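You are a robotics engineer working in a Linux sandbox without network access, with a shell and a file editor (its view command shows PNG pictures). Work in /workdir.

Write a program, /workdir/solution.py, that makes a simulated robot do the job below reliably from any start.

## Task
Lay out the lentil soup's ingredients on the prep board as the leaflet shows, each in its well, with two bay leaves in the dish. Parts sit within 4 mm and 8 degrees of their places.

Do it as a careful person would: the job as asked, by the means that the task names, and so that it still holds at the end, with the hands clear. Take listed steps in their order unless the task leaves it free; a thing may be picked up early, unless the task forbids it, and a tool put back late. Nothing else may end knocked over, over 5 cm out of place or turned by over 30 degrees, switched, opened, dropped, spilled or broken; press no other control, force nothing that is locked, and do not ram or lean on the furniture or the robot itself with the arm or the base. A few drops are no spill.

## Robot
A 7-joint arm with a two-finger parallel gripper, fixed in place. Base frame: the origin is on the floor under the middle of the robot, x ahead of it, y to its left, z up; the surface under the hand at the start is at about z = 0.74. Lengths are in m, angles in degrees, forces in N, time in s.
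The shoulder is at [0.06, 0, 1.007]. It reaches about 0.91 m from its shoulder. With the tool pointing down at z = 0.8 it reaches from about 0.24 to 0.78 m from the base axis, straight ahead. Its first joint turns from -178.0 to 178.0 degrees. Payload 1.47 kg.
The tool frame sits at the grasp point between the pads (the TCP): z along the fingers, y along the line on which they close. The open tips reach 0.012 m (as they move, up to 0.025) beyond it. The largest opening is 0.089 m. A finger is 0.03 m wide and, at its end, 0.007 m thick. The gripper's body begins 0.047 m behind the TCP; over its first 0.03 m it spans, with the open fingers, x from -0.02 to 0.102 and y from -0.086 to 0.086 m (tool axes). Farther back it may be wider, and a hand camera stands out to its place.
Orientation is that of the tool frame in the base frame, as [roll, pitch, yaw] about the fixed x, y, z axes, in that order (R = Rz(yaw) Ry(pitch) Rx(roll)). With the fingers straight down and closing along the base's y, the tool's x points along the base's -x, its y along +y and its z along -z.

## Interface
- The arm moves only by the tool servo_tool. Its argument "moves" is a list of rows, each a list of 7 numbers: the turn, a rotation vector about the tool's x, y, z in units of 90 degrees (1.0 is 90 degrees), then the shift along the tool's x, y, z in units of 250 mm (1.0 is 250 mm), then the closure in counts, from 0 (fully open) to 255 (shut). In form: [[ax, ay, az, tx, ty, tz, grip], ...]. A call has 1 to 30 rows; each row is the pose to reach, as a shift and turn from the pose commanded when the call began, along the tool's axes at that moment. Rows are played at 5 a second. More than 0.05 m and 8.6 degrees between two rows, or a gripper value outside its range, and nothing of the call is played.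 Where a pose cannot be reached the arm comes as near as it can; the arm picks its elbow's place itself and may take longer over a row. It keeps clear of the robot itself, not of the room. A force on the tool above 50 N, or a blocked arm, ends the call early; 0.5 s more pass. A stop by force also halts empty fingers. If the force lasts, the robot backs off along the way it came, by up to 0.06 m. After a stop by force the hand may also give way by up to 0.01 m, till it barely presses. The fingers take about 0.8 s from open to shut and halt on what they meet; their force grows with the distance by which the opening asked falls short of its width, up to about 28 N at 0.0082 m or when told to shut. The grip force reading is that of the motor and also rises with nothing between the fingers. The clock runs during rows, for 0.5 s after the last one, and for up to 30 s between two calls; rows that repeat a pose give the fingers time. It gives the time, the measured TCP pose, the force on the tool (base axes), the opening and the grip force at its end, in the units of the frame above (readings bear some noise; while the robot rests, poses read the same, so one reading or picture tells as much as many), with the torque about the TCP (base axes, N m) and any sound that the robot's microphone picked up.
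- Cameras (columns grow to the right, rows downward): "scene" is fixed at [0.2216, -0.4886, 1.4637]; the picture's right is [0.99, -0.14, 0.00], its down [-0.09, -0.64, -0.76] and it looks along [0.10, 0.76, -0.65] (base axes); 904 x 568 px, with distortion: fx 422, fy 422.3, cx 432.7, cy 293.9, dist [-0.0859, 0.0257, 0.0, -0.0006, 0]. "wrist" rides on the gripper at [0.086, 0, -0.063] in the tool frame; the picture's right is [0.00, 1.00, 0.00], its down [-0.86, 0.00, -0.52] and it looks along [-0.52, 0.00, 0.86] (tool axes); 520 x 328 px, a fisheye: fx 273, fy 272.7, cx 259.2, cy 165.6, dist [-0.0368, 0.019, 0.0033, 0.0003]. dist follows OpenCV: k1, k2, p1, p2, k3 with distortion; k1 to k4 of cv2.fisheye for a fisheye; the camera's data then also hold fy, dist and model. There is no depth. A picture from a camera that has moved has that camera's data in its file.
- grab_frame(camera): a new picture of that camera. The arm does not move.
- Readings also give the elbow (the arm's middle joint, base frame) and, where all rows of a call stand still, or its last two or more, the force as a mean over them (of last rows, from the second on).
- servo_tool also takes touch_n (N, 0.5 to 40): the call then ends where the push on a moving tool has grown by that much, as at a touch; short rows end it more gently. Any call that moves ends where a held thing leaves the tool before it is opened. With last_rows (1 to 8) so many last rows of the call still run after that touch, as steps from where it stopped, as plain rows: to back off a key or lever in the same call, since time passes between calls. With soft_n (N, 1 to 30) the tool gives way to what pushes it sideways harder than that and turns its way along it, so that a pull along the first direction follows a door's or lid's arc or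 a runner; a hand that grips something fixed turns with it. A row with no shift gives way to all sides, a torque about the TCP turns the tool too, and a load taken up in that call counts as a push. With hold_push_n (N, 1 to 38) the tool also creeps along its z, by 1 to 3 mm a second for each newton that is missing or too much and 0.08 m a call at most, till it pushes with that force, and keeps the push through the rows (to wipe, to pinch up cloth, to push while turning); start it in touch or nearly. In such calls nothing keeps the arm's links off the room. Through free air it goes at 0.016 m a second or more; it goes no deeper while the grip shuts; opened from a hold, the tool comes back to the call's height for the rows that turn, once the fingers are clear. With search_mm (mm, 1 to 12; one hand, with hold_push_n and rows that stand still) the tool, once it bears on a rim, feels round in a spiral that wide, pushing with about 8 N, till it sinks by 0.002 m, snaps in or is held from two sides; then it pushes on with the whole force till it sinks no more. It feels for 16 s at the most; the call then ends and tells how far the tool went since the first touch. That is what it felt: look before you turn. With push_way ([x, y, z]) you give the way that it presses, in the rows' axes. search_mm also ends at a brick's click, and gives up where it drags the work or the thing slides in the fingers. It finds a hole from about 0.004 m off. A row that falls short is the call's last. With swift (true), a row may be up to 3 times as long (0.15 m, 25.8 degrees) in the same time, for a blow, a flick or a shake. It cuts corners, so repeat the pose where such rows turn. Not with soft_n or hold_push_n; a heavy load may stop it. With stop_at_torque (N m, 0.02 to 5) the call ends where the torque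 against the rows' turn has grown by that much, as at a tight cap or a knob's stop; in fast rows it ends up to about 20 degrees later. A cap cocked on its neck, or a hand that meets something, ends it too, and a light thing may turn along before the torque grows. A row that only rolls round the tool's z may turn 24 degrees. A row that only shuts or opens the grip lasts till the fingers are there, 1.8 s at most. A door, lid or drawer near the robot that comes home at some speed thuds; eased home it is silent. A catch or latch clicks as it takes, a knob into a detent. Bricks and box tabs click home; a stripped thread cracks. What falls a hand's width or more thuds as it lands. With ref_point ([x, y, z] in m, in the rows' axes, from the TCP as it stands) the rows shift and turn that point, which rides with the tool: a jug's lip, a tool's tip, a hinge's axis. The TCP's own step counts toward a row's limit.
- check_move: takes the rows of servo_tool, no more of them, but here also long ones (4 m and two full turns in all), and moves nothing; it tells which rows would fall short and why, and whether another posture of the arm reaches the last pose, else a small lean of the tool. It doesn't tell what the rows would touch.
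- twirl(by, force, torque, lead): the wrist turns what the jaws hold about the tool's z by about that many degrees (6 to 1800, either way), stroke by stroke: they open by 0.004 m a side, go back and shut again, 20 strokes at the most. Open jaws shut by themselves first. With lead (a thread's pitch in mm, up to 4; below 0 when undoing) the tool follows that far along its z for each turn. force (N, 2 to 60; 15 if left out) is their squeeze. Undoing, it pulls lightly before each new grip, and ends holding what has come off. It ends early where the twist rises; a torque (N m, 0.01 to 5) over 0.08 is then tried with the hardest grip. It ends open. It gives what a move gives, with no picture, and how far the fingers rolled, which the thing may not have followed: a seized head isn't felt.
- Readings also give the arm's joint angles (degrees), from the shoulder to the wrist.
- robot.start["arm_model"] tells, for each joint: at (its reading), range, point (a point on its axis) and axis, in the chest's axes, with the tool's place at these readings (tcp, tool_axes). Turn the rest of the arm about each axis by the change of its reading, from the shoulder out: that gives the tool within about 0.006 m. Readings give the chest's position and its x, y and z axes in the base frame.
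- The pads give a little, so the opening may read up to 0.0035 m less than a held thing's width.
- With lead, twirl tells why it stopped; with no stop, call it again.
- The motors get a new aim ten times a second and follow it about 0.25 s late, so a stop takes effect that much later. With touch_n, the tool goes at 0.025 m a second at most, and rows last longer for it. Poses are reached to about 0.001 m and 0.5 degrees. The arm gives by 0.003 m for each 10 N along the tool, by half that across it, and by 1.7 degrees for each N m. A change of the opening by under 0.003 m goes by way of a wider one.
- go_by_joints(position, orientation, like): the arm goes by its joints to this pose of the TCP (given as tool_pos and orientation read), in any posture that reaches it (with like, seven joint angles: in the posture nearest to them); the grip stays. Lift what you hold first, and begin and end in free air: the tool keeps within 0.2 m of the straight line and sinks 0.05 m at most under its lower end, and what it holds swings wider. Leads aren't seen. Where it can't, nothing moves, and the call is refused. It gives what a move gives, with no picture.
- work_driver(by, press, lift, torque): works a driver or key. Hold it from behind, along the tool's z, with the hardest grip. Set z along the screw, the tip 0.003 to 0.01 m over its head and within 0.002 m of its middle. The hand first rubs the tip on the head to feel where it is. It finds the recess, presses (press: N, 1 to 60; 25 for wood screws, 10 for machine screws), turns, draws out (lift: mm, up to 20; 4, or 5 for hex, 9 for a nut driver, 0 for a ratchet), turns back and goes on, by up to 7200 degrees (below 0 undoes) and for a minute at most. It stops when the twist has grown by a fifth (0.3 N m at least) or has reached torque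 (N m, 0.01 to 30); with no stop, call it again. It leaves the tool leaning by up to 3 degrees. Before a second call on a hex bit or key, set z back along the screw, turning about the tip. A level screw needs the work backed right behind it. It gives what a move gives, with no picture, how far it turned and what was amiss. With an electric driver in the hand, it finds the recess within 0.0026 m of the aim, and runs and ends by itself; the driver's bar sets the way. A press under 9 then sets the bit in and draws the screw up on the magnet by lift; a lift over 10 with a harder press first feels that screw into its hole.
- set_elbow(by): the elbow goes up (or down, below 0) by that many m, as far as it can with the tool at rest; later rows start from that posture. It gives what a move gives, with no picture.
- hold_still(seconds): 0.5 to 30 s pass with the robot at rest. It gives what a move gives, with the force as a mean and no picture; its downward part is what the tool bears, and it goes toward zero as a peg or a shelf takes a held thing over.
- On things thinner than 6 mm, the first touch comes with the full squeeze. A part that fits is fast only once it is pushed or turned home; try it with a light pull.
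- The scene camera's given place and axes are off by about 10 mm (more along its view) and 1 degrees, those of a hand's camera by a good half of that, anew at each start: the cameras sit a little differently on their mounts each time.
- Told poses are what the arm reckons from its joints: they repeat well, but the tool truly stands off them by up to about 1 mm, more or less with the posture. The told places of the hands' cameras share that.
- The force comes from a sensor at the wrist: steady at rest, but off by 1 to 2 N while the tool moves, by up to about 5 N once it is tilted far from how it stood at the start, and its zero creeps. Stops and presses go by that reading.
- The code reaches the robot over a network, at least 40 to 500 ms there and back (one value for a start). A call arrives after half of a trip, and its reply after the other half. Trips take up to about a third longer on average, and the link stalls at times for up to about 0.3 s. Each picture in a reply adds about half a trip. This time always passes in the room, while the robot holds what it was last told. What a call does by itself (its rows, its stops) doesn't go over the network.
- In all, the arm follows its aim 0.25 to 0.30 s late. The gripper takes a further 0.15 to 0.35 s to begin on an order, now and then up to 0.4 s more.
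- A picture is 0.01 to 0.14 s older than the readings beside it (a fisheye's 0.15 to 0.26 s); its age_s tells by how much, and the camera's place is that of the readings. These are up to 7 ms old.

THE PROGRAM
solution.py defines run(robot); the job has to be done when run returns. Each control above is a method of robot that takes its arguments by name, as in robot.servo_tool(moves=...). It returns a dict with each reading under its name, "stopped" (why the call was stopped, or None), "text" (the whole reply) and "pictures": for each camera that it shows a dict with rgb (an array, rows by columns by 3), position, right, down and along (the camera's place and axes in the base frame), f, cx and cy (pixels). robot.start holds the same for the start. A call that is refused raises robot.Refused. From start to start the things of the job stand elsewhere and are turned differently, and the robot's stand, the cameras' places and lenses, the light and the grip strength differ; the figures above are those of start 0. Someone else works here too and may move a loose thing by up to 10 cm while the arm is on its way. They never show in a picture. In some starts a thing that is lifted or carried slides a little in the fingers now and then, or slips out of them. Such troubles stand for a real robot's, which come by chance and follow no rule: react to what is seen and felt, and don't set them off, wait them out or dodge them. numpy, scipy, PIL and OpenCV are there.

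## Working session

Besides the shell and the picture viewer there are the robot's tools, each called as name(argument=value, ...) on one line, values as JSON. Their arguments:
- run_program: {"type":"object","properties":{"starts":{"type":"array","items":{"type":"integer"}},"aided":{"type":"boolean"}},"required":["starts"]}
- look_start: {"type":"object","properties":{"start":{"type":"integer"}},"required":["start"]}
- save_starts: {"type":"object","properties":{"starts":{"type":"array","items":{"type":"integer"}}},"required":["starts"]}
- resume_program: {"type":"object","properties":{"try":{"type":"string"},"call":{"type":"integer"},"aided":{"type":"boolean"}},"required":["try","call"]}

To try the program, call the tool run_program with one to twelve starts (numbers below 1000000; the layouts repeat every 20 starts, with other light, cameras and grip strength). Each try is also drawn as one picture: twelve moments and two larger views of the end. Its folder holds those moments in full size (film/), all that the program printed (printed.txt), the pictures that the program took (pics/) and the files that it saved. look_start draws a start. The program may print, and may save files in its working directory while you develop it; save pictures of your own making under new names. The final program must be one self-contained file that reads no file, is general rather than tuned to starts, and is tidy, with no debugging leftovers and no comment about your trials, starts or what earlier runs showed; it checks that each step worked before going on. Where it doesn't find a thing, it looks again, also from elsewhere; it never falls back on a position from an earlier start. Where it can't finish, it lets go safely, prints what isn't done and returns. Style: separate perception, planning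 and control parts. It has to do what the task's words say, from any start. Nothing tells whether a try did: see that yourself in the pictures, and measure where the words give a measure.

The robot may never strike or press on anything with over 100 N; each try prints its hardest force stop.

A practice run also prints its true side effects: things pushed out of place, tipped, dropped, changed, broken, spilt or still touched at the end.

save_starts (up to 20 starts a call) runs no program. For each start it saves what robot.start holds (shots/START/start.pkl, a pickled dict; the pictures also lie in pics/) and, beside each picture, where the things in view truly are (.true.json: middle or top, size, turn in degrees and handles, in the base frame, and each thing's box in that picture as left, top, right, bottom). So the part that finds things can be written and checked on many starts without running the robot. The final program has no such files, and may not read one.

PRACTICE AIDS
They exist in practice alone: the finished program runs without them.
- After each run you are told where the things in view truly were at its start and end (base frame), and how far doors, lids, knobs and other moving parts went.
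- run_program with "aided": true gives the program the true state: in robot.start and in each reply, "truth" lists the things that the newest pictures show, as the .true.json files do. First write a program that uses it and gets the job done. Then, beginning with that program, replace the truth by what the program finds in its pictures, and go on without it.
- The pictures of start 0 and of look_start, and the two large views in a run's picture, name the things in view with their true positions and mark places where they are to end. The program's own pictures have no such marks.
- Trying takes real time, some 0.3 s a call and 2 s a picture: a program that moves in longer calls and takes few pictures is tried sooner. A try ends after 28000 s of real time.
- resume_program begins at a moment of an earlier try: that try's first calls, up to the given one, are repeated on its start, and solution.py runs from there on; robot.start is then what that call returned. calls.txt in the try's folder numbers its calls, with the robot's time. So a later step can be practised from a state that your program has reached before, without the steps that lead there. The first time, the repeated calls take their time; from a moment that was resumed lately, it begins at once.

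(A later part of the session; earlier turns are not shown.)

View /workdir/v/a.png

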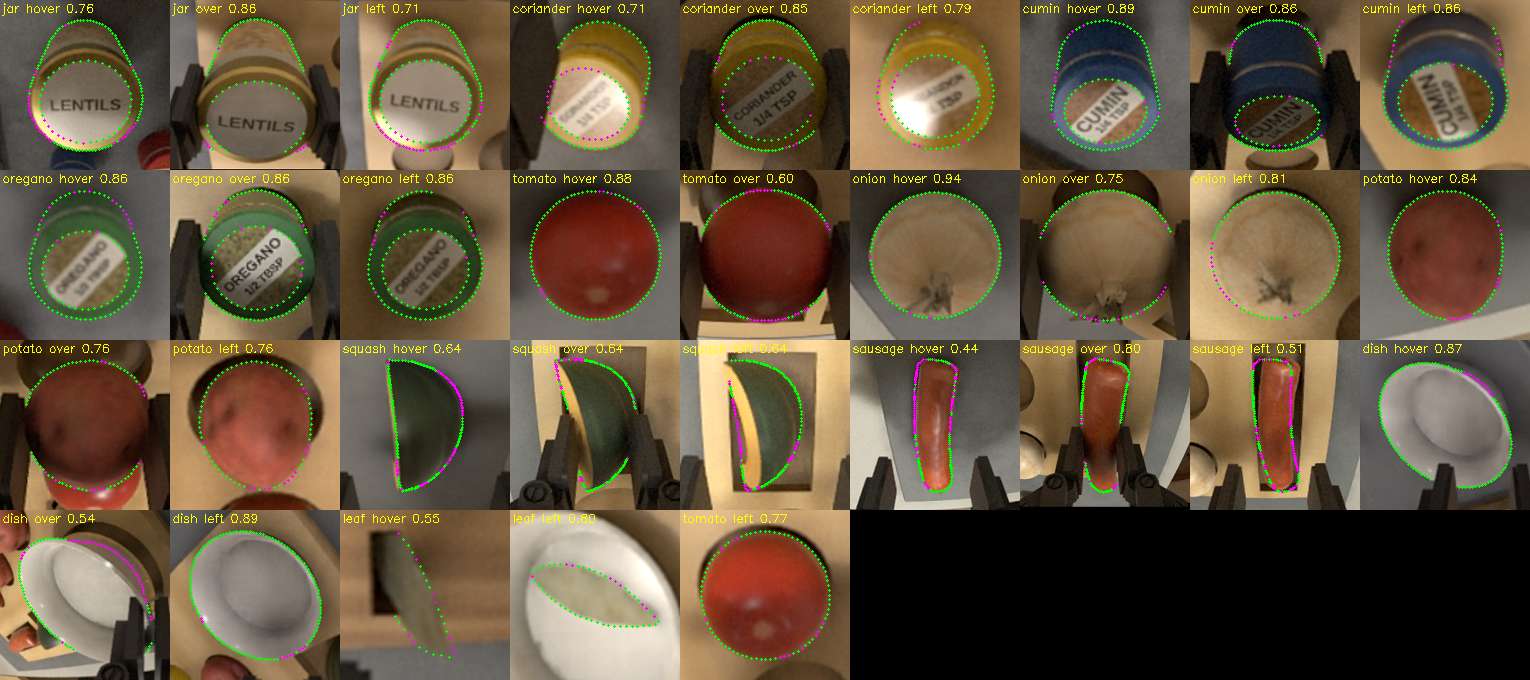

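```bash
cd /workdir/dev && ls -la && cat p0_geom.py p1_models.py
```

```text
total 2536
drwxr-xr-x 2 agent agent    4096 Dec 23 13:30 .
drwxr-xr-x 9 agent agent    4096 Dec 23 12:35 ..
-rw-r--r-- 1 agent agent   11149 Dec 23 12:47 a1.py
-rw-r--r-- 1 agent agent    4298 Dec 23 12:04 base.py
-rw-r--r-- 1 agent agent     452 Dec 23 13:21 cal005.pkl
-rw-r--r-- 1 agent agent    2952 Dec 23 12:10 cal1.py
-rw-r--r-- 1 agent agent     504 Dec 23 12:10 cal16.npy
-rw-r--r-- 1 agent agent    6347 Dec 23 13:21 cals.pkl
-rw-r--r-- 1 agent agent    2067 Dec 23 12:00 cam.py
-rw-r--r-- 1 agent agent    1963 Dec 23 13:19 col.py
-rw-r--r-- 1 agent agent     741 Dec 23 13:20 col2.py
-rw-r--r-- 1 agent agent 2402411 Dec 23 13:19 cols.pkl
-rw-r--r-- 1 agent agent    1196 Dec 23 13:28 dots.py
-rw-r--r-- 1 agent agent     879 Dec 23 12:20 ds.py
-rw-r--r-- 1 agent agent     854 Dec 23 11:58 e1.py
-rw-r--r-- 1 agent agent     941 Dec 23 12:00 e2.py
-rw-r--r-- 1 agent agent    1631 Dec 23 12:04 e3.py
-rw-r--r-- 1 agent agent     864 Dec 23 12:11 e4.py
-rw-r--r-- 1 agent agent    2532 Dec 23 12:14 e5.py
-rw-r--r-- 1 agent agent     696 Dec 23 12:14 exp.py
-rw-r--r-- 1 agent agent    2579 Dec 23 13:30 lib.py
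-rw-r--r-- 1 agent agent     345 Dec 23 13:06 look1.py
-rw-r--r-- 1 agent agent     559 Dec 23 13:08 look2.py
-rw-r--r-- 1 agent agent    3118 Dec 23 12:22 p0_geom.py
-rw-r--r-- 1 agent agent    2705 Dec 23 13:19 p1_models.py
-rw-r--r-- 1 agent agent    7889 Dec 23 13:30 p1_shapes.py
-rw-r--r-- 1 agent agent   11004 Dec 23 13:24 p2_fit.py
-rw-r--r-- 1 agent agent    3009 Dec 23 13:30 p2_marks.py
-rw-r--r-- 1 agent agent    5965 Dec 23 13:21 p2_view.py
-rw-r--r-- 1 agent agent    5961 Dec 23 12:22 p3_plan.py
-rw-r--r-- 1 agent agent    3612 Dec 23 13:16 shp.py
-rw-r--r-- 1 agent agent    1473 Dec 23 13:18 shp2.py
-rw-r--r-- 1 agent agent     439 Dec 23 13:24 shp3.py
-rw-r--r-- 1 agent agent     880 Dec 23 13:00 slides.py
-rw-r--r-- 1 agent agent     564 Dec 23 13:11 t1.py
-rw-r--r-- 1 agent agent    1204 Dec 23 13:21 t2.py
-rw-r--r-- 1 agent agent     641 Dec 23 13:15 t3.py
-rw-r--r-- 1 agent agent    1411 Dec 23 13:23 t4.py
-rw-r--r-- 1 agent agent    2062 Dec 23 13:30 t5.py
import cv2
import numpy as np
from scipy.spatial.transform import Rotation

# =============================================================================
# Geometry.  Poses are 4 x 4 matrices; lengths are in m and angles in degrees.
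# =============================================================================

MM = 0.001
EX, EY, EZ = np.eye(3)


def unit(v):
    return v / np.maximum(np.linalg.norm(v, axis=-1, keepdims=True), 1e-12)


def turn(vector):
    """The rotation matrix of a rotation vector."""
    return Rotation.from_rotvec(np.asarray(vector, float), degrees=True).as_matrix()


def turn_vector(matrix):
    return Rotation.from_matrix(matrix).as_rotvec(degrees=True)


def pose(position=(0, 0, 0), rotation=None, yaw=0.0):
    matrix = np.eye(4)
    matrix[:3, :3] = turn(EZ * yaw) if rotation is None else rotation
    matrix[:3, 3] = position
    return matrix


def inverse(matrix):
    return np.linalg.inv(matrix)


def apply(matrix, points):
    return np.asarray(points, float) @ matrix[:3, :3].T + matrix[:3, 3]


def shifted(matrix, shift):
    return pose(matrix[:3, 3] + shift, matrix[:3, :3])


def wrap(angle):
    return (angle + 180.0) % 360.0 - 180.0


def bearing(v):
    return np.degrees(np.arctan2(v[..., 1], v[..., 0]))


def heading(angle):
    return np.array([np.cos(np.radians(angle)), np.sin(np.radians(angle)), 0.0])


def angle_between(a, b):
    return np.degrees(np.arccos(np.clip(np.sum(unit(a) * unit(b), -1), -1, 1)))


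def gap(a, b):
    """How far two poses are apart: distance and angle."""
    return np.linalg.norm(a[:3, 3] - b[:3, 3]), np.linalg.norm(turn_vector(a[:3, :3].T @ b[:3, :3]))


FINGERS_DOWN = np.diag([1.0, -1.0, -1.0])


def hand_rotation(spin, lean=0.0, toward=0.0):
    """Fingers down, camera on the side of the bearing spin; then the fingers lean toward a bearing."""
    return turn(np.cross(heading(toward), EZ) * lean) @ turn(EZ * spin) @ FINGERS_DOWN


def wrist_roll(tools):
    """The roll of the wrist that tool poses ask for; 0 with the camera facing the arm's base from beyond."""
    x, z = tools[..., :3, 0], tools[..., :3, 2]
    level = x[..., :2] + z[..., :2] * (x[..., 2] / (1 - z[..., 2]))[..., None]
    return wrap(bearing(level) - bearing(tools[..., :2, 3]))


def blend(a, b, shares):
    """Tool poses from a to b, rolling the way that keeps the wrist off its stops."""
    ends = []
    for tool in (a, b):
        z = tool[:3, 2]
        ends.append(np.r_[tool[:3, 3], unit(np.cross(-EZ, z)) * angle_between(-EZ, z),
                          bearing(tool[:3, 3]) + wrist_roll(tool)])
    states = ends[0] + np.outer(shares, ends[1] - ends[0])
    return np.array([pose(s[:3], turn(s[3:6]) @ turn(EZ * s[6]) @ FINGERS_DOWN) for s in states])


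def path_steps(a, b, shift, angle):
    """Tool poses from a (left out) to b, no farther apart than this shift and angle."""
    probe = blend(a, b, np.linspace(0, 1, 9))
    distance, sweep = np.sum([gap(p, q) for p, q in zip(probe, probe[1:])], 0)
    count = int(np.ceil(max(1, distance / shift, sweep / angle)))
    return blend(a, b, np.arange(1, count + 1) / count)


# =============================================================================
# The kit: the board's drawing, and the shapes and colours of the things.
# =============================================================================

BOARD_HALF = (0.180, 0.125)
BOARD_THICKNESS = 0.020
WELL_DEPTH = 0.012
SLATE_HALF = (0.440, 0.170)
SLATE_THICKNESS = 0.012

# Wells as (x, y, half length, half width, corner radius) in mm.  The board's frame has its
# origin in the middle of the top face and its y toward the leaflet.
WELLS = {name: np.array(figures) * MM for name, figures in {
    "jar": (-135, 82, 29, 29, 29),
    "oregano": (-50, 82, 21, 21, 21),
    "cumin": (25, 82, 21, 21, 21),
    "coriander": (100, 82, 21, 21, 21),
    "onion": (-135, 0, 25, 25, 25),
    "tomato": (-62, 0, 28.5, 28.5, 28.5),
    "first potato": (8, 6, 27, 27, 27),
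    "second potato": (78, 16, 27, 27, 27),
    "sausage": (-100, -82, 70, 19, 0),
    "squash": (27, -82, 45, 26, 0),
    "dish": (127, -70, 42, 42, 42)}.items()}


def box_distance(points, half, corner=0.0):
    """The signed distance of points of a plane from a rectangle with rounded corners."""
    q = np.abs(points[..., :2]) - half + corner
    return np.linalg.norm(np.maximum(q, 0), axis=-1) + np.minimum(q.max(-1), 0) - corner


def ground_height(points):
    """The height of board, slate or table under points of the board's frame."""
    on_board = box_distance(points, BOARD_HALF) < 0
    height = np.where(box_distance(points, SLATE_HALF) < 0, 0.0, -SLATE_THICKNESS) - BOARD_THICKNESS * ~on_board
    for well in WELLS.values():
        height[box_distance(points[..., :2] - well[:2], well[2:4], well[4]) < 0] = -WELL_DEPTH
    return height


def ring(count):
    angles = np.linspace(0, 2 * np.pi, count, endpoint=False)
    return np.c_[np.cos(angles), np.sin(angles), np.zeros(count)]


def board_edges():
    """Points on the edges of the board's top face, with the directions that lead off the face."""
    points, normals = [], []
    for figures, sign in [(w, -1) for w in WELLS.values()] + [(np.r_[0, 0, BOARD_HALF, 0], 1)]:
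        middle, half = np.r_[figures[:2], 0], np.r_[figures[2:4], 0]
        if figures[4]:
            outward = ring(32)
            points.append(middle + outward * half)
            normals.append(sign * outward)
            continue
        for outward in ring(4):
            along = np.cross(EZ, outward)
            shares = np.linspace(-0.88, 0.88, int(abs(along @ half) / 0.005) + 2)
            points.append(middle + (outward + np.outer(shares, along)) * half)
            normals.append(np.tile(sign * outward, (len(shares), 1)))
    return np.vstack(points) - EZ * 0.5 * MM, np.vstack(normals)
```

```bash
cd /workdir/dev && cat p1_shapes.py p2_view.py
```

```text
class Shape:
    """A thing's skin: a grid of points in mm whose rows are closed loops, with a paint for each point.

    Overlapping runs of rows make convex pieces.  A label is a disc on the top face: radius, height and the paint round it.
    """

    def __init__(self, grid, paints, run=None, label=None, dots=None):
        self.grid = grid = grid * MM
        run = run or len(grid)
        self.pieces = [grid[first:first + run].reshape(-1, 3) for first in range(0, len(grid) - run + 1, run // 2)]
        self.label = label and (lathe([label[:2]], 40)[0] * MM, label[2])
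        self.dots = dots
        self.low, self.high = grid.min((0, 1)), grid.max((0, 1))
        self.corners = grid.reshape(-1, 3)[np.unique(np.argmax(grid.reshape(-1, 3) @ directions(120).T, axis=0))]
        beside = np.roll(grid, -1, 1)
        middles = ((grid + beside)[1:] + (grid + beside)[:-1]).reshape(-1, 3) / 4
        facets = np.cross(beside[1:] - grid[:-1], beside[:-1] - grid[1:]).reshape(-1, 3) / 2
        areas = np.linalg.norm(facets, axis=1)
        chosen = np.random.default_rng(0).permutation(np.searchsorted(
            np.cumsum(areas), (np.arange(SKIN_SPOTS) + 0.5) * areas.sum() / SKIN_SPOTS))
        self.spots = middles[chosen]
        self.normals = unit(facets[chosen]) * np.sign(np.sum(facets * middles))
        self.spot_paints = np.broadcast_to(paints, grid.shape[:2])[1:].ravel()[chosen]
        self.paints = tuple(sorted(set(self.spot_paints) - {ANY}))


# Small marks on a skin: their places and size, and the mix of red, green and blue in which they stand out.
Dots = collections.namedtuple("Dots", "points size mix")
SKIN_SPOTS = 600
ANY = "any"


def directions(count):
    """Directions spread evenly over the sphere."""
    height, angle = np.linspace(-1, 1, count), np.arange(count) * np.pi * (3 - np.sqrt(5))
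    return np.c_[np.sqrt(1 - height ** 2)[:, None] * np.c_[np.cos(angle), np.sin(angle)], height]


def lathe(profile, count=47):
    """The grid of a body turned about z, from rows of (radius, height)."""
    profile = np.array(profile, float)
    return profile[:, None, :1] * ring(count) + profile[:, None, 1:] * EZ


def smooth(rows, count):
    """A smooth curve through the rows."""
    return CubicSpline(np.linspace(0, 1, len(rows)), rows)(np.linspace(0, 1, count))


def turned(*rows, label=None):
    """A body turned about z, from rows of (radius, height, the paint that leads up to them)."""
    profile, paints = [rows[0][:2]], [rows[0][2]]
    for before, row in zip(rows, rows[1:]):
        count = int(np.hypot(row[0] - before[0], row[1] - before[1]) / 4) + 1
        profile += list(np.linspace(before[:2], row[:2], count + 1)[1:])
        paints += [row[2]] * count
    return Shape(lathe(profile), np.array(paints)[:, None], label=label)


def tin(paint):
    return turned((0, -19, ANY), (19, -19, ANY), (19.8, -18, paint), (19.8, 18, paint), (18.7, 19, paint),
                  (15, 19, paint), (0, 19, ANY), label=(14.9, 19, paint))


def bulb(profile, paint, crown):
    return Shape(lathe(smooth(profile, 31)), paint, dots=crown)


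def potato():
    """A lumpy body whose radius is a polynomial of the direction."""
    angles = np.linspace(0, np.pi, 31)
    way = lathe(np.c_[np.sin(angles), -np.cos(angles)])
    powers = [p for p in itertools.product(range(5), repeat=3) if sum(p) in (3, 4)]
    terms = (1.0, -3.0, -2.2, 2.4, -3.9, 4.3, 0.6, -0.7, 0.1, 2.9, -0.3, 1.6, -3.0, 0.3, 1.4, 0.0, -2.1, 4.8, 0.2,
             -4.7, 5.1, 0.1, -0.3, 0.2, 4.6)
    eyes = [(-16.4, -16.2, 0.2), (2.2, -20.0, 2.6), (-4.7, 20.3, 3.0), (-14.4, 14.6, 6.8), (-15.8, -12.0, 10.7),
            (6.9, 17.0, 10.2), (16.3, 9.5, 12.6), (10.3, -11.6, 16.1)]
    radius = 21 + sum(term * np.prod(way ** power, -1) for term, power in zip(terms, powers))
    return Shape(way * radius[..., None], "potato", dots=Dots(np.array(eyes) * MM, 1.3 * MM, (-1, 0, 0)))


def sausage():
    """Bent, with the tied tip toward -x and the outer side toward +y."""
    stations = [(0, -58.5), (7.9, -57), (11.6, -53), *[(13.8, x) for x in range(-44, 52, 10)],
                (13.6, 57), (10.3, 60), (0, 61)]
    grid = lathe(stations, 23)[..., [2, 0, 1]]
    angle, radius = grid[..., 0] / 290, 290 + grid[..., 1]
    return Shape(np.dstack([radius * np.sin(angle), radius * np.cos(angle) - 287.3, grid[..., 2]]), "sausage", 4)


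def squash():
    """A wedge of a hollow fruit along x, lying on one cut face, with the other toward -y."""
    steps, angles = np.linspace(0, np.pi, 25), np.radians(np.linspace(0, 78, 11))
    x, arc = -41.3 * np.cos(steps), np.c_[np.cos(angles), 0.97 * np.sin(angles)]
    outer = (smooth([49.7, 46.6, 41.5, 40.3, 44.8], 25) * np.sin(steps))[:, None, None] * arc
    inner = 21 * np.sqrt(np.maximum(1 - (x / 26) ** 2, 0))[:, None, None] * arc[::-2]
    faces = [np.linspace(a, b, 5, axis=1)[:, 1:-1] for a, b in ((outer[:, -1], inner[:, 0]), (inner[:, -1], outer[:, 0]))]
    loops = np.concatenate([outer, faces[0], inner, faces[1]], 1) + (-20.7, -20)
    paints = ["rind"] * 10 + ["flesh"] * 4 + [ANY] * 5 + ["flesh"] * 4
    return Shape(np.dstack([np.broadcast_to(x[:, None], loops.shape[:2]), loops]), paints, 5)


def leaf():
    """Flat, with the stalk toward -x."""
    half = smooth([1.0, 7.0, 9.8, 10.3, 9.1, 5.6, 0.7], 25)[:, None]
    loops = np.broadcast_arrays(np.linspace(-30, 30, 25)[:, None], half * ring(16)[:, 0], 0.6 * ring(16)[:, 1])
    return Shape(np.dstack(loops), "leaf")


def rack():
    """The block with two slots that the leaves stand in."""
    corners = np.array([(-1, -1), (1, -1), (1, 1), (-1, 1), (-1, -1)]) * (39.8, 19.8)
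    loop = np.vstack([np.linspace(a, b, 6, endpoint=False) for a, b in zip(corners, corners[1:])])
    rows = [(1, z) for z in np.linspace(-13, 13, 5)] + [(scale, 13) for scale in (0.75, 0.5, 0.25, 0)]
    return Shape(np.array([np.c_[loop * scale, np.full(len(loop), z)] for scale, z in [(0, -13)] + rows]), "wood")


SHAPES = {
    "jar": turned((0, -43, ANY), (25, -43, ANY), (28, -40, "lentils"), (28, 24, "lentils"), (28, 31, ANY),
                  (27.8, 41.5, "gold"), (26.4, 42.8, "gold"), (22, 42.8, "gold"), (0, 42.8, "paper"), label=(22, 42.8, "gold")),
    "coriander": tin("yellow"),
    "cumin": tin("blue"),
    "oregano": tin("green"),
    "paprika": tin("red"),
    "tomato": bulb([(0, -21), (12.5, -21.3), (23, -14), (25.9, -1), (21.6, 12), (11.5, 19.5), (0, 20.8)],
                   "tomato", Dots(EZ[None] * 20.3 * MM, 2 * MM, (0, 1, -0.6))),
    "onion": bulb([(0, -21.5), (11.5, -20), (19.7, -11.5), (24.7, 0), (22.4, 12.7), (12.5, 21.2), (0, 22.5)],
                  "onion", Dots(EZ[None] * 24 * MM, 2.5 * MM, (-1, 0, 0))),
    "potato": potato(),
    "squash": squash(),
    "sausage": sausage(),
    "dish": turned((0, -14.5, ANY), (32, -14.5, ANY), (34, -10, "china"), (46.7, 12, "china"), (46.7, 13.6, "china"),
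                   (44, 13.6, "china"), (33, -10.5, "china"), (0, -10.5, "china")),
    "leaf": leaf(),
    "rack": rack()}

# Paints as ranges of hue (degrees), saturation and lightness, with the slate as the neutral grey.
PAINTS = {
    "blue": ((-145, -90), (0.22, 2.0), (-3, 1)),
    "red": ((0, 10), (0.50, 1.25), (-3, 1)),
    "tomato": ((9, 27), (0.90, 2.0), (-3, 1)),
    "potato": ((10, 31), (0.60, 1.0), (-3, 1)),
    "sausage": ((19, 44), (0.62, 1.45), (-3, 1)),
    "onion": ((46, 63), (0.22, 0.55), (-0.8, 2)),
    "lentils": ((48, 66), (0.22, 0.65), (-1.0, 1)),
    "wood": ((45, 68), (0.40, 0.95), (-1.2, 1)),
    "flesh": ((61, 70), (0.66, 1.2), (-1.0, 1)),
    "gold": ((66, 77), (0.52, 1.4), (-1.2, 2)),
    "yellow": ((71, 87), (0.70, 3.0), (-2, 2)),
    "leaf": ((69, 90), (0.17, 0.45), (-1.0, 1)),
    "rind": ((80, 118), (0.20, 0.70), (-3, -0.45)),
    "green": ((112, 138), (0.32, 1.3), (-3, 1)),
    "paper": ((45, 70), (0.07, 0.22), (-0.3, 2)),
    "china": ((-180, 180), (0.0, 0.09), (0.25, 2))}


# =============================================================================
# Perception: pictures, and fitting shapes to them.
# =============================================================================

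def nudge(step):
    """The pose of a small shift (the first three figures) and turn (the last three)."""
    return pose(step[:3], turn(step[3:6]))


CAMERA_SPREAD = np.array([0.007, 0.007, 0.012, 0.8, 0.8, 0.8])  # how far a camera may sit off its told place


class Camera:
    """What is learnt about a camera: the error of its told place, and how it shows the slate's grey."""

    def __init__(self):
        self.error, self.grey = np.zeros(6), np.full(3, 75.0)


class View:
    """One picture, with the camera that took it."""

    def __init__(self, picture, camera):
        axes = np.array([picture[key] for key in ("right", "down", "along")]).T
        self.told = pose(picture["position"], Rotation.from_matrix(axes).as_matrix())
        self.camera, self.maps = camera, {}
        self.focal = np.array([picture["f"], picture.get("fy", picture["f"])])
        self.middle = np.array([picture["cx"], picture["cy"]])
        self.dist = np.array(picture.get("dist", np.zeros(5)), float)
        self.fisheye = picture.get("model") == "fisheye"
        self.rgb = np.asarray(picture["rgb"], np.float32)
        self.usable = np.zeros(self.rgb.shape[:2], np.float32)
        self.usable[2:-2, 2:-2] = 1

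    @property
    def eye(self):
        return apply(self.told, self.camera.error[:3])

    def colours(self):
        """Hue, saturation and lightness of each pixel."""
        logs = np.log((cv2.GaussianBlur(self.rgb, (0, 0), 0.7) + 4) / (self.camera.grey + 4).astype(np.float32))
        a, b = logs[..., 0] - logs[..., 1], logs[..., 1] - logs[..., 2]
        return np.degrees(np.arctan2(b, a)), np.hypot(a, b), logs.mean(-1)

    def likeness(self, *paints):
        """How much each pixel looks like one of these paints, from 0 to 1."""
        if paints not in self.maps and len(paints) > 1:
            self.maps[paints] = np.max([self.likeness(paint) for paint in paints], axis=0)
        elif paints not in self.maps:
            hue, saturation, lightness = (np.maximum(np.maximum(low - value, value - high), 0)
                                          for value, (low, high) in zip(self.colours, PAINTS[paints[0]]))
            off = (np.radians(hue) * self.colours[1]) ** 2 + saturation ** 2 + (lightness / 5) ** 2
            self.maps[paints] = 1 / (1 + (off / 0.035 ** 2) ** 2)
        return self.maps[paints]

    def project(self, points, change=0.0):
        """The pixels of points of the base frame; far outside for points that the lens can't see."""
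        q = apply(inverse(self.told @ nudge(self.camera.error + change)), points)
        radius = np.maximum(np.hypot(q[..., 0], q[..., 1]), 1e-9)
        angle, k = np.arctan2(radius, q[..., 2]), self.dist
        if self.fisheye:
            bent = angle * np.polyval([k[3], k[2], k[1], k[0], 1], angle ** 2)
        else:
            bent = np.tan(angle) * np.polyval([k[4], k[1], k[0], 1], np.tan(angle) ** 2)
        bent = np.where(angle < (1.3 if self.fisheye else 1.0), bent, 20)
        return q[..., :2] * (bent / radius)[..., None] * self.focal + self.middle

    def mask_hand(self, tool, opening):
        """Marks the pixels that show the fingers as not usable."""
        for low, high in hand_boxes(opening)[:10]:
            corners = np.array(list(itertools.product(*zip(low, high))))
            hull = cv2.convexHull(self.project(apply(tool, corners)).astype(np.int32))
            cv2.fillConvexPoly(self.usable, hull, 0)


def sample(image, pixels):
    """The image's values at pixels, interpolated; 0 outside of it."""
    flat = pixels.reshape(-1, 2).astype(np.float32)
    padded = np.zeros((len(flat) // 1024 + 1, 1024, 2), np.float32)
    padded.reshape(-1, 2)[:len(flat)] = flat
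    values = cv2.remap(image, padded, None, cv2.INTER_LINEAR)
    return values.reshape(-1, *image.shape[2:])[:len(flat)].reshape(pixels.shape[:-1] + image.shape[2:])


def level_grid(middle, half, pitch):
    """A level grid of points round a middle point, rows by columns by 3."""
    x, y = np.meshgrid(*[np.arange(-round(h / pitch), round(h / pitch) + 1) * pitch for h in half])
    return np.stack([x, y, np.zeros_like(x)], -1) + middle


def board_candidates(view, middle, half, pitch, count):
    """Rough poses of the board at a given height, the best first, by matching its drawing."""
    grid = level_grid(middle, (half, half), pitch)
    pixels = view.project(grid)
    colour = np.log(sample(view.rgb, pixels) + 10)
    seen = sample(view.usable, pixels) > 0.99
    features = np.dstack([colour[..., 0], 2 * (colour[..., 0] - colour[..., 2])])
    features[~seen] = np.median(features[seen], axis=0)
    patch = level_grid(np.zeros(3), (0.26, 0.26), pitch)
    found = []
    for yaw in range(0, 360, 4):
        local = patch @ turn(EZ * yaw)
        inside, height = box_distance(local, BOARD_HALF), ground_height(local)
        score = 0
        for channel, drawing, where in ((0, inside < 0, inside < 0.035), (1, inside < 0, inside < 0.035),
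                                        (0, height == 0, inside < -0.008)):
            weights = where.astype(np.float32)
            match = cv2.matchTemplate(features[..., channel], drawing.astype(np.float32), cv2.TM_CCOEFF_NORMED,
                                      mask=weights)
            score = score + np.clip(np.nan_to_num(match, posinf=0, neginf=0), -1, 1) / 3
        row, column = np.unravel_index(score.argmax(), score.shape)
        found.append((score.max(), pose(grid[row + len(patch) // 2, column + len(patch) // 2], yaw=yaw)))
    kept = []
    for score, board in sorted(found, key=lambda item: -item[0]):
        if all(gap(board, other)[0] > 0.15 for _, other in kept):
            kept.append((score, board))
    return kept[:count]
```

```bash
cd /workdir/dev && cat p2_fit.py p2_marks.py
```

```text
class Trace:
    """Where one picture shows edges near the expected outline of a shape."""

    def __init__(self, view, place, points, normals, reach, paints):
        pixels = view.project(apply(place, points))
        offsets = np.arange(-reach - 3, reach + 3.1, 0.5)
        lines = pixels[:, None] + offsets[:, None] * normals[:, None]
        usable = ndimage.minimum_filter1d(sample(view.usable, lines), 7, axis=1) > 0.99
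        keep = usable[:, len(offsets) // 2]
        light = (sample(view.rgb, lines) / 255) ** GAMMA
        slopes = ndimage.gaussian_filter1d(light, 1.3, axis=1, order=1)
        brightness = ndimage.uniform_filter1d(light.mean(-1), 13, axis=1) + 0.01
        if paints:
            inner, outer = (sample(view.likeness(*paints), lines + side * normals[:, None]) for side in (-2, 2))
            size, credit = np.linalg.norm(slopes, axis=-1), (0.1 + 0.9 * inner) * (1 - 0.7 * outer)
        else:
            size, credit = -slopes[..., 0], 1.0
        before, here, after = size[:, :-2], size[:, 1:-1], size[:, 2:]
        peak = (here > before) & (here >= after) & usable[:, 1:-1] & (np.abs(offsets[1:-1]) <= reach)
        contrast = (np.maximum(here, 0) * (credit / brightness)[:, 1:-1] * peak) ** 2
        self.view, self.points, self.normals, self.pixels = view, points[keep], normals[keep], pixels[keep]
        self.offsets = (offsets[1:-1] + 0.25 * peak * (before - after) / np.minimum(before - 2 * here + after, -1e-6))[keep]
        self.weights = (contrast / (contrast.max(1, keepdims=True, initial=0) + FAINT_EDGE ** 2))[keep]

    def rates(self, place, with_camera=False):
        """How the outline moves along its normals with the shape's pose and the camera's error."""
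        sizes = np.array([1e-5] * 3 + [1e-3] * 3)
        moved = [self.view.project(apply(place @ nudge(step), self.points)) for step in np.diag(sizes)]
        if with_camera:
            moved += [self.view.project(apply(place, self.points), step) for step in np.diag(CAMERA_SPREAD / 1000)]
            sizes = np.r_[sizes, CAMERA_SPREAD / 1000]
        return np.sum((np.array(moved) - self.pixels) * self.normals, -1).T / sizes

    def pull(self, expected, blur):
        """For each point, the offset of the edges near the expected offset, and how sure that is."""
        weights = self.weights * np.exp(-0.5 * ((self.offsets - expected[:, None]) / blur) ** 2)
        total = weights.sum(1)
        return np.sum(weights * self.offsets, 1) / (total + 1e-12), total / (total + 0.15)

    def support(self):
        """For each point, whether an edge lies on it."""
        return np.any((self.weights > 0.2) & (np.abs(self.offsets) < 1.0), axis=1)


GAMMA = 1.9
FAINT_EDGE = 0.025
EDGE_ERROR = 1.0


def solve_edges(traces, rates, reach, stiffness, lead):
    """The step that lays outlines on their edges, against a stiffness that draws the step toward -lead."""
    step = np.zeros(len(lead))
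    for blur in np.geomspace(max(reach / 2, 0.8), max(reach / 6, 0.6), 6):
        matrix, vector = stiffness.copy(), -stiffness @ lead
        for trace, rate in zip(traces, rates):
            offsets, sure = trace.pull(rate @ step, blur)
            weighted = rate.T * sure / max(EDGE_ERROR, blur) ** 2
            matrix += weighted @ rate
            vector += weighted @ offsets
        step = np.linalg.solve(matrix, vector)
    return step


def trace_board(view, board, reach):
    points, outward = board_edges()
    placed, outward = apply(board, points), outward @ board[:3, :3].T
    pixels = view.project(placed)
    normals = unit(view.project(placed + 1e-4 * np.cross(outward, EZ)) - pixels) @ [[0, 1], [-1, 0]]
    normals *= np.sign(np.sum(normals * (view.project(placed + 1e-4 * outward) - pixels), 1, keepdims=True))
    return Trace(view, board, points, normals, reach, None)


def fit_board(views, board, spread, reaches, with_camera=False):
    """The board's pose and the share of its edges that bear it out; can also correct the camera's error."""
    error = views[0].camera.error
    stiffness = np.diag(np.r_[spread, CAMERA_SPREAD if with_camera else []] ** -2.0)
    lead = np.r_[np.zeros(6), error if with_camera else []]
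    for reach in reaches:
        traces = [trace_board(view, board, reach) for view in views]
        step = solve_edges(traces, [trace.rates(board, with_camera) for trace in traces], reach, stiffness, lead)
        board, lead = board @ nudge(step), lead + step
        if with_camera:
            error += step[6:]
    return board, np.concatenate([trace.support() for trace in traces])


def loop_normals(pixels):
    """The outward normals of a closed loop of pixels."""
    normals = unit(np.roll(pixels, -1, 0) - np.roll(pixels, 1, 0)) @ [[0, 1], [-1, 0]]
    return normals * np.sign(np.sum(normals * (pixels - pixels.mean(0))))


def outline(shape, place, view, spacing=3.0):
    """Points of a shape that lie on its outline in a picture, and the outline's normals there."""
    loops, hulls = [], []
    for piece in shape.pieces:
        pixels = view.project(apply(place, piece)).astype(np.float32)
        order = cv2.convexHull(pixels, returnPoints=False)[:, 0]
        hulls.append(pixels[order])
        order = np.r_[order, order[0]]
        lengths = np.r_[0, np.cumsum(np.linalg.norm(np.diff(pixels[order], axis=0), axis=1))]
        stops = np.linspace(0, lengths[-1], int(np.clip(lengths[-1] / spacing, 12, 120)), endpoint=False)
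        loops.append(np.transpose([np.interp(stops, lengths, column) for column in piece[order].T]))
    points, normals = [], []
    for index, loop in enumerate(loops):
        pixels = view.project(apply(place, loop))
        others = hulls[:index] + hulls[index + 1:]
        free = np.array([all(cv2.pointPolygonTest(hull, tuple(pixel), True) < 0.3 for hull in others) for pixel in pixels])
        points.append(loop[free])
        normals.append(loop_normals(pixels)[free])
    return np.vstack(points), np.vstack(normals)


def trace_shape(shape, place, view, reach, hidden):
    """The traces of a shape's outline and label in a picture, without the points that other things hide."""
    points, normals = outline(shape, place, view)
    lines = [(points, normals, shape.paints)]
    if shape.label and angle_between(place[:3, 2], view.eye - apply(place, shape.label[0][0])) < 65:
        points, paint = shape.label
        lines.append((points, -loop_normals(view.project(apply(place, points))), (paint,)))
    free = [~hidden(apply(place, points), view.eye) for points, _, _ in lines]
    return [Trace(view, place, points[ok], normals[ok], reach, paints) for (points, normals, paints), ok in zip(lines, free)]


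def paint_scores(shape, places, views, count=SKIN_SPOTS, floor=-np.inf):
    """For each pose, the share of the skin that shows its paints, and the share of its surroundings that does."""
    spots, corners = (points @ places[:, :3, :3].transpose(0, 2, 1) + places[:, None, :3, 3]
                      for points in (shape.spots[:count], shape.corners))
    normals = shape.normals[:count] @ places[:, :3, :3].transpose(0, 2, 1)
    paints, ways, sums = shape.spot_paints[:count], ring(12)[:, :2], np.zeros((4, len(places)))
    for view in views:
        pixels = view.project(spots)
        like = np.full(pixels.shape[:2], 0.6)
        for paint in shape.paints:
            like[:, paints == paint] = sample(view.likeness(paint), pixels[:, paints == paint])
        weights = np.maximum(np.sum(normals * unit(view.eye - spots), -1), 0)
        weights *= sample(view.usable, pixels) * (spots[..., 2] > floor)
        pixels = view.project(corners)
        rim = np.take_along_axis(pixels, (pixels @ ways.T).argmax(1)[..., None], 1) + 4.5 * ways
        rim = np.hstack([rim, (rim + np.roll(rim, 1, 1)) / 2])
        seen = sample(view.usable, rim)
        beside = seen * sample(view.likeness(*shape.paints), rim)
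        sums += [np.sum(weights * like, 1), weights.sum(1), beside.sum(1), seen.sum(1)]
    return sums[0] / (sums[1] + 0.01 * count), sums[2] / (sums[3] + 1)


def scatter(places, spread, count, random):
    """Copies of poses, shifted and turned at random about the base's axes."""
    copies = np.repeat(places, count, 0)
    steps = random.normal(size=(len(copies), 6)) * spread
    copies[:, :3, :3] = turn(steps[:, 3:]) @ copies[:, :3, :3]
    copies[:, :3, 3] += steps[:, :3]
    return copies


def search_pose(shape, views, seeds, spread, floor=-np.inf):
    """The pose near one of the seeds at which the shape's paints match the pictures best, and its score."""
    random, places = np.random.default_rng(0), np.array(seeds)
    for scale, keep, copies, count in ((1, 12, 20, 150), (0.6, 8, 20, 300), (0.35, 4, 25, 300), (0.2, 1, 0, 600)):
        own, beside = paint_scores(shape, places, views, count, floor)
        order = np.argsort(beside - own)[:keep]
        places = np.vstack([places[order], scatter(places[order], np.multiply(spread, scale), copies, random)])
    return places[0], (own - beside)[order[0]]


Fit = collections.namedtuple("Fit", "place support paint points")


def fit_shape(shape, views, place, spread, hidden, axes=np.eye(3), reaches=(5, 3, 2)):
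    """Lays a shape's outline on the edges in the pictures; the spread is along and about the given axes."""
    into = np.kron(np.eye(2), place[:3, :3].T @ axes)
    stiffness, lead = into @ np.diag(np.array(spread, float) ** -2) @ into.T, np.zeros(6)
    for reach in reaches:
        traces = [trace for view in views for trace in trace_shape(shape, place, view, reach, hidden)]
        step = solve_edges(traces, [trace.rates(place) for trace in traces], reach, stiffness, lead)
        place, lead = place @ nudge(step), lead + step
    support = np.concatenate([trace.support() for trace in traces])
    return Fit(place, support.sum() / (len(support) + 3), paint_scores(shape, place[None], views)[0][0], len(support))


def rough_poses(shape, views, cells, postures, count):
    """Poses on these ground points, in one of the postures, at which the shape's paints show best."""
    lifts = -np.min(postures[:, 2] @ shape.spots.T, axis=1)
    shown = 0
    for view in views:
        like = ndimage.maximum_filter(cv2.blur(view.likeness(*shape.paints) * view.usable, (5, 5)), 21)
        shown = np.maximum(shown, sample(like, view.project(cells + EZ * np.median(lifts))))
    cell, posture = np.nonzero(np.tile(shown > 0.5, (len(postures), 1)).T)
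    chosen = np.random.default_rng(0).permutation(len(cell))[:15000]
    places = np.tile(np.eye(4), (len(chosen), 1, 1))
    places[:, :3, :3] = postures[posture[chosen]]
    places[:, :3, 3] = cells[cell[chosen]] + np.outer(lifts[posture[chosen]], EZ)
    own, beside = paint_scores(shape, places, views, 100)
    places, groups = places[np.argsort(beside - own)], []
    while len(places) and len(groups) < count:
        near = np.linalg.norm(places[:, :3, 3] - places[0, :3, 3], axis=1) < 0.03
        groups.append(places[near][:150])
        places = places[~near]
    return groups


def dot_map(shape, place, view):
    """How much each pixel inside a shape's outline looks like one of its dots."""
    inside = np.zeros_like(view.usable)
    cv2.fillConvexPoly(inside, cv2.convexHull(view.project(apply(place, 0.93 * shape.corners)).astype(np.int32)), 1)
    inside *= view.usable
    size = shape.dots.size * view.focal[0] / np.linalg.norm(view.eye - place[:3, 3])
    shade = np.log(view.rgb + 8) @ np.float32(shape.dots.mix) * inside
    fine, coarse = (cv2.GaussianBlur(shade, (0, 0), s) / (cv2.GaussianBlur(inside, (0, 0), s) + 1e-3)
                    for s in (0.8 * size, 3 * size))
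    return (fine - coarse) * inside


def turn_to_dots(shape, place, views, spread, seeds=None):
    """The pose turned so that the shape's dots lie on those in the pictures, and how clear they are."""
    maps, random = [dot_map(shape, place, view) for view in views], np.random.default_rng(0)
    spread = np.r_[0, 0, 0, spread]
    places = scatter(place[None], spread, 800, random) if seeds is None else seeds
    for scale, keep in ((0.4, 10), (0.15, 4), (0.05, 1), (0, 1)):
        dots = shape.dots.points @ places[:, :3, :3].transpose(0, 2, 1) + place[:3, 3]
        sums = 0
        for view, shown in zip(views, maps):
            pixels = view.project(dots)
            facing = np.sum(unit(dots - place[:3, 3]) * unit(view.eye - dots), -1)
            weights = np.clip((facing - 0.25) / 0.3, 0, 1) * sample(view.usable, pixels)
            sums = sums + np.array([np.sum(weights * sample(shown, pixels), 1), weights.sum(1)])
        scores = sums[0] / (sums[1] + 0.25 * len(views) * np.sqrt(len(shape.dots.points)))
        order = np.argsort(-scores)[:keep]
        places = np.vstack([places[order], scatter(places[order], np.minimum(spread, 20) * scale, 40, random)])
    return places[0], scores[order[0]]


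def turn_to_label(shape, place, views):
    """The pose turned about its axis, by a right angle at most, so that x runs along the label's lines."""
    radius, _, height = shape.label[0][0]
    disc = level_grid(EZ * height, (radius, radius), 0.7 * MM).reshape(-1, 3)
    disc = disc[np.hypot(disc[:, 0], disc[:, 1]) < radius - 2 * MM]
    shade = np.zeros(len(disc))
    for view in views:
        pixels = view.project(apply(place, disc))
        if angle_between(place[:3, 2], view.eye - place[:3, 3]) < 55 and sample(view.usable, pixels).min() > 0.99:
            shade += np.log(sample(view.rgb, pixels)[:, 2] + 8)
    shade -= np.c_[disc[:, :2], np.ones(len(disc))] @ np.linalg.lstsq(np.c_[disc[:, :2], np.ones(len(disc))], shade, rcond=None)[0]
    angles, lines = np.arange(-90, 90), np.arange(-radius, radius, 0.7 * MM)
    near = np.exp(-(((disc @ turn(np.outer(angles, EZ))[:, :, 1].T)[..., None] - lines) / (0.8 * MM)) ** 2)
    scores = np.sum(np.einsum("k,kal->al", shade, near) ** 2 / (near.sum(0) + 1), axis=1)
    clear = scores.max() > 2 * np.median(scores) and shade.std() > 0.04
    return place @ pose(yaw=angles[scores.argmax()]) if clear else place
```

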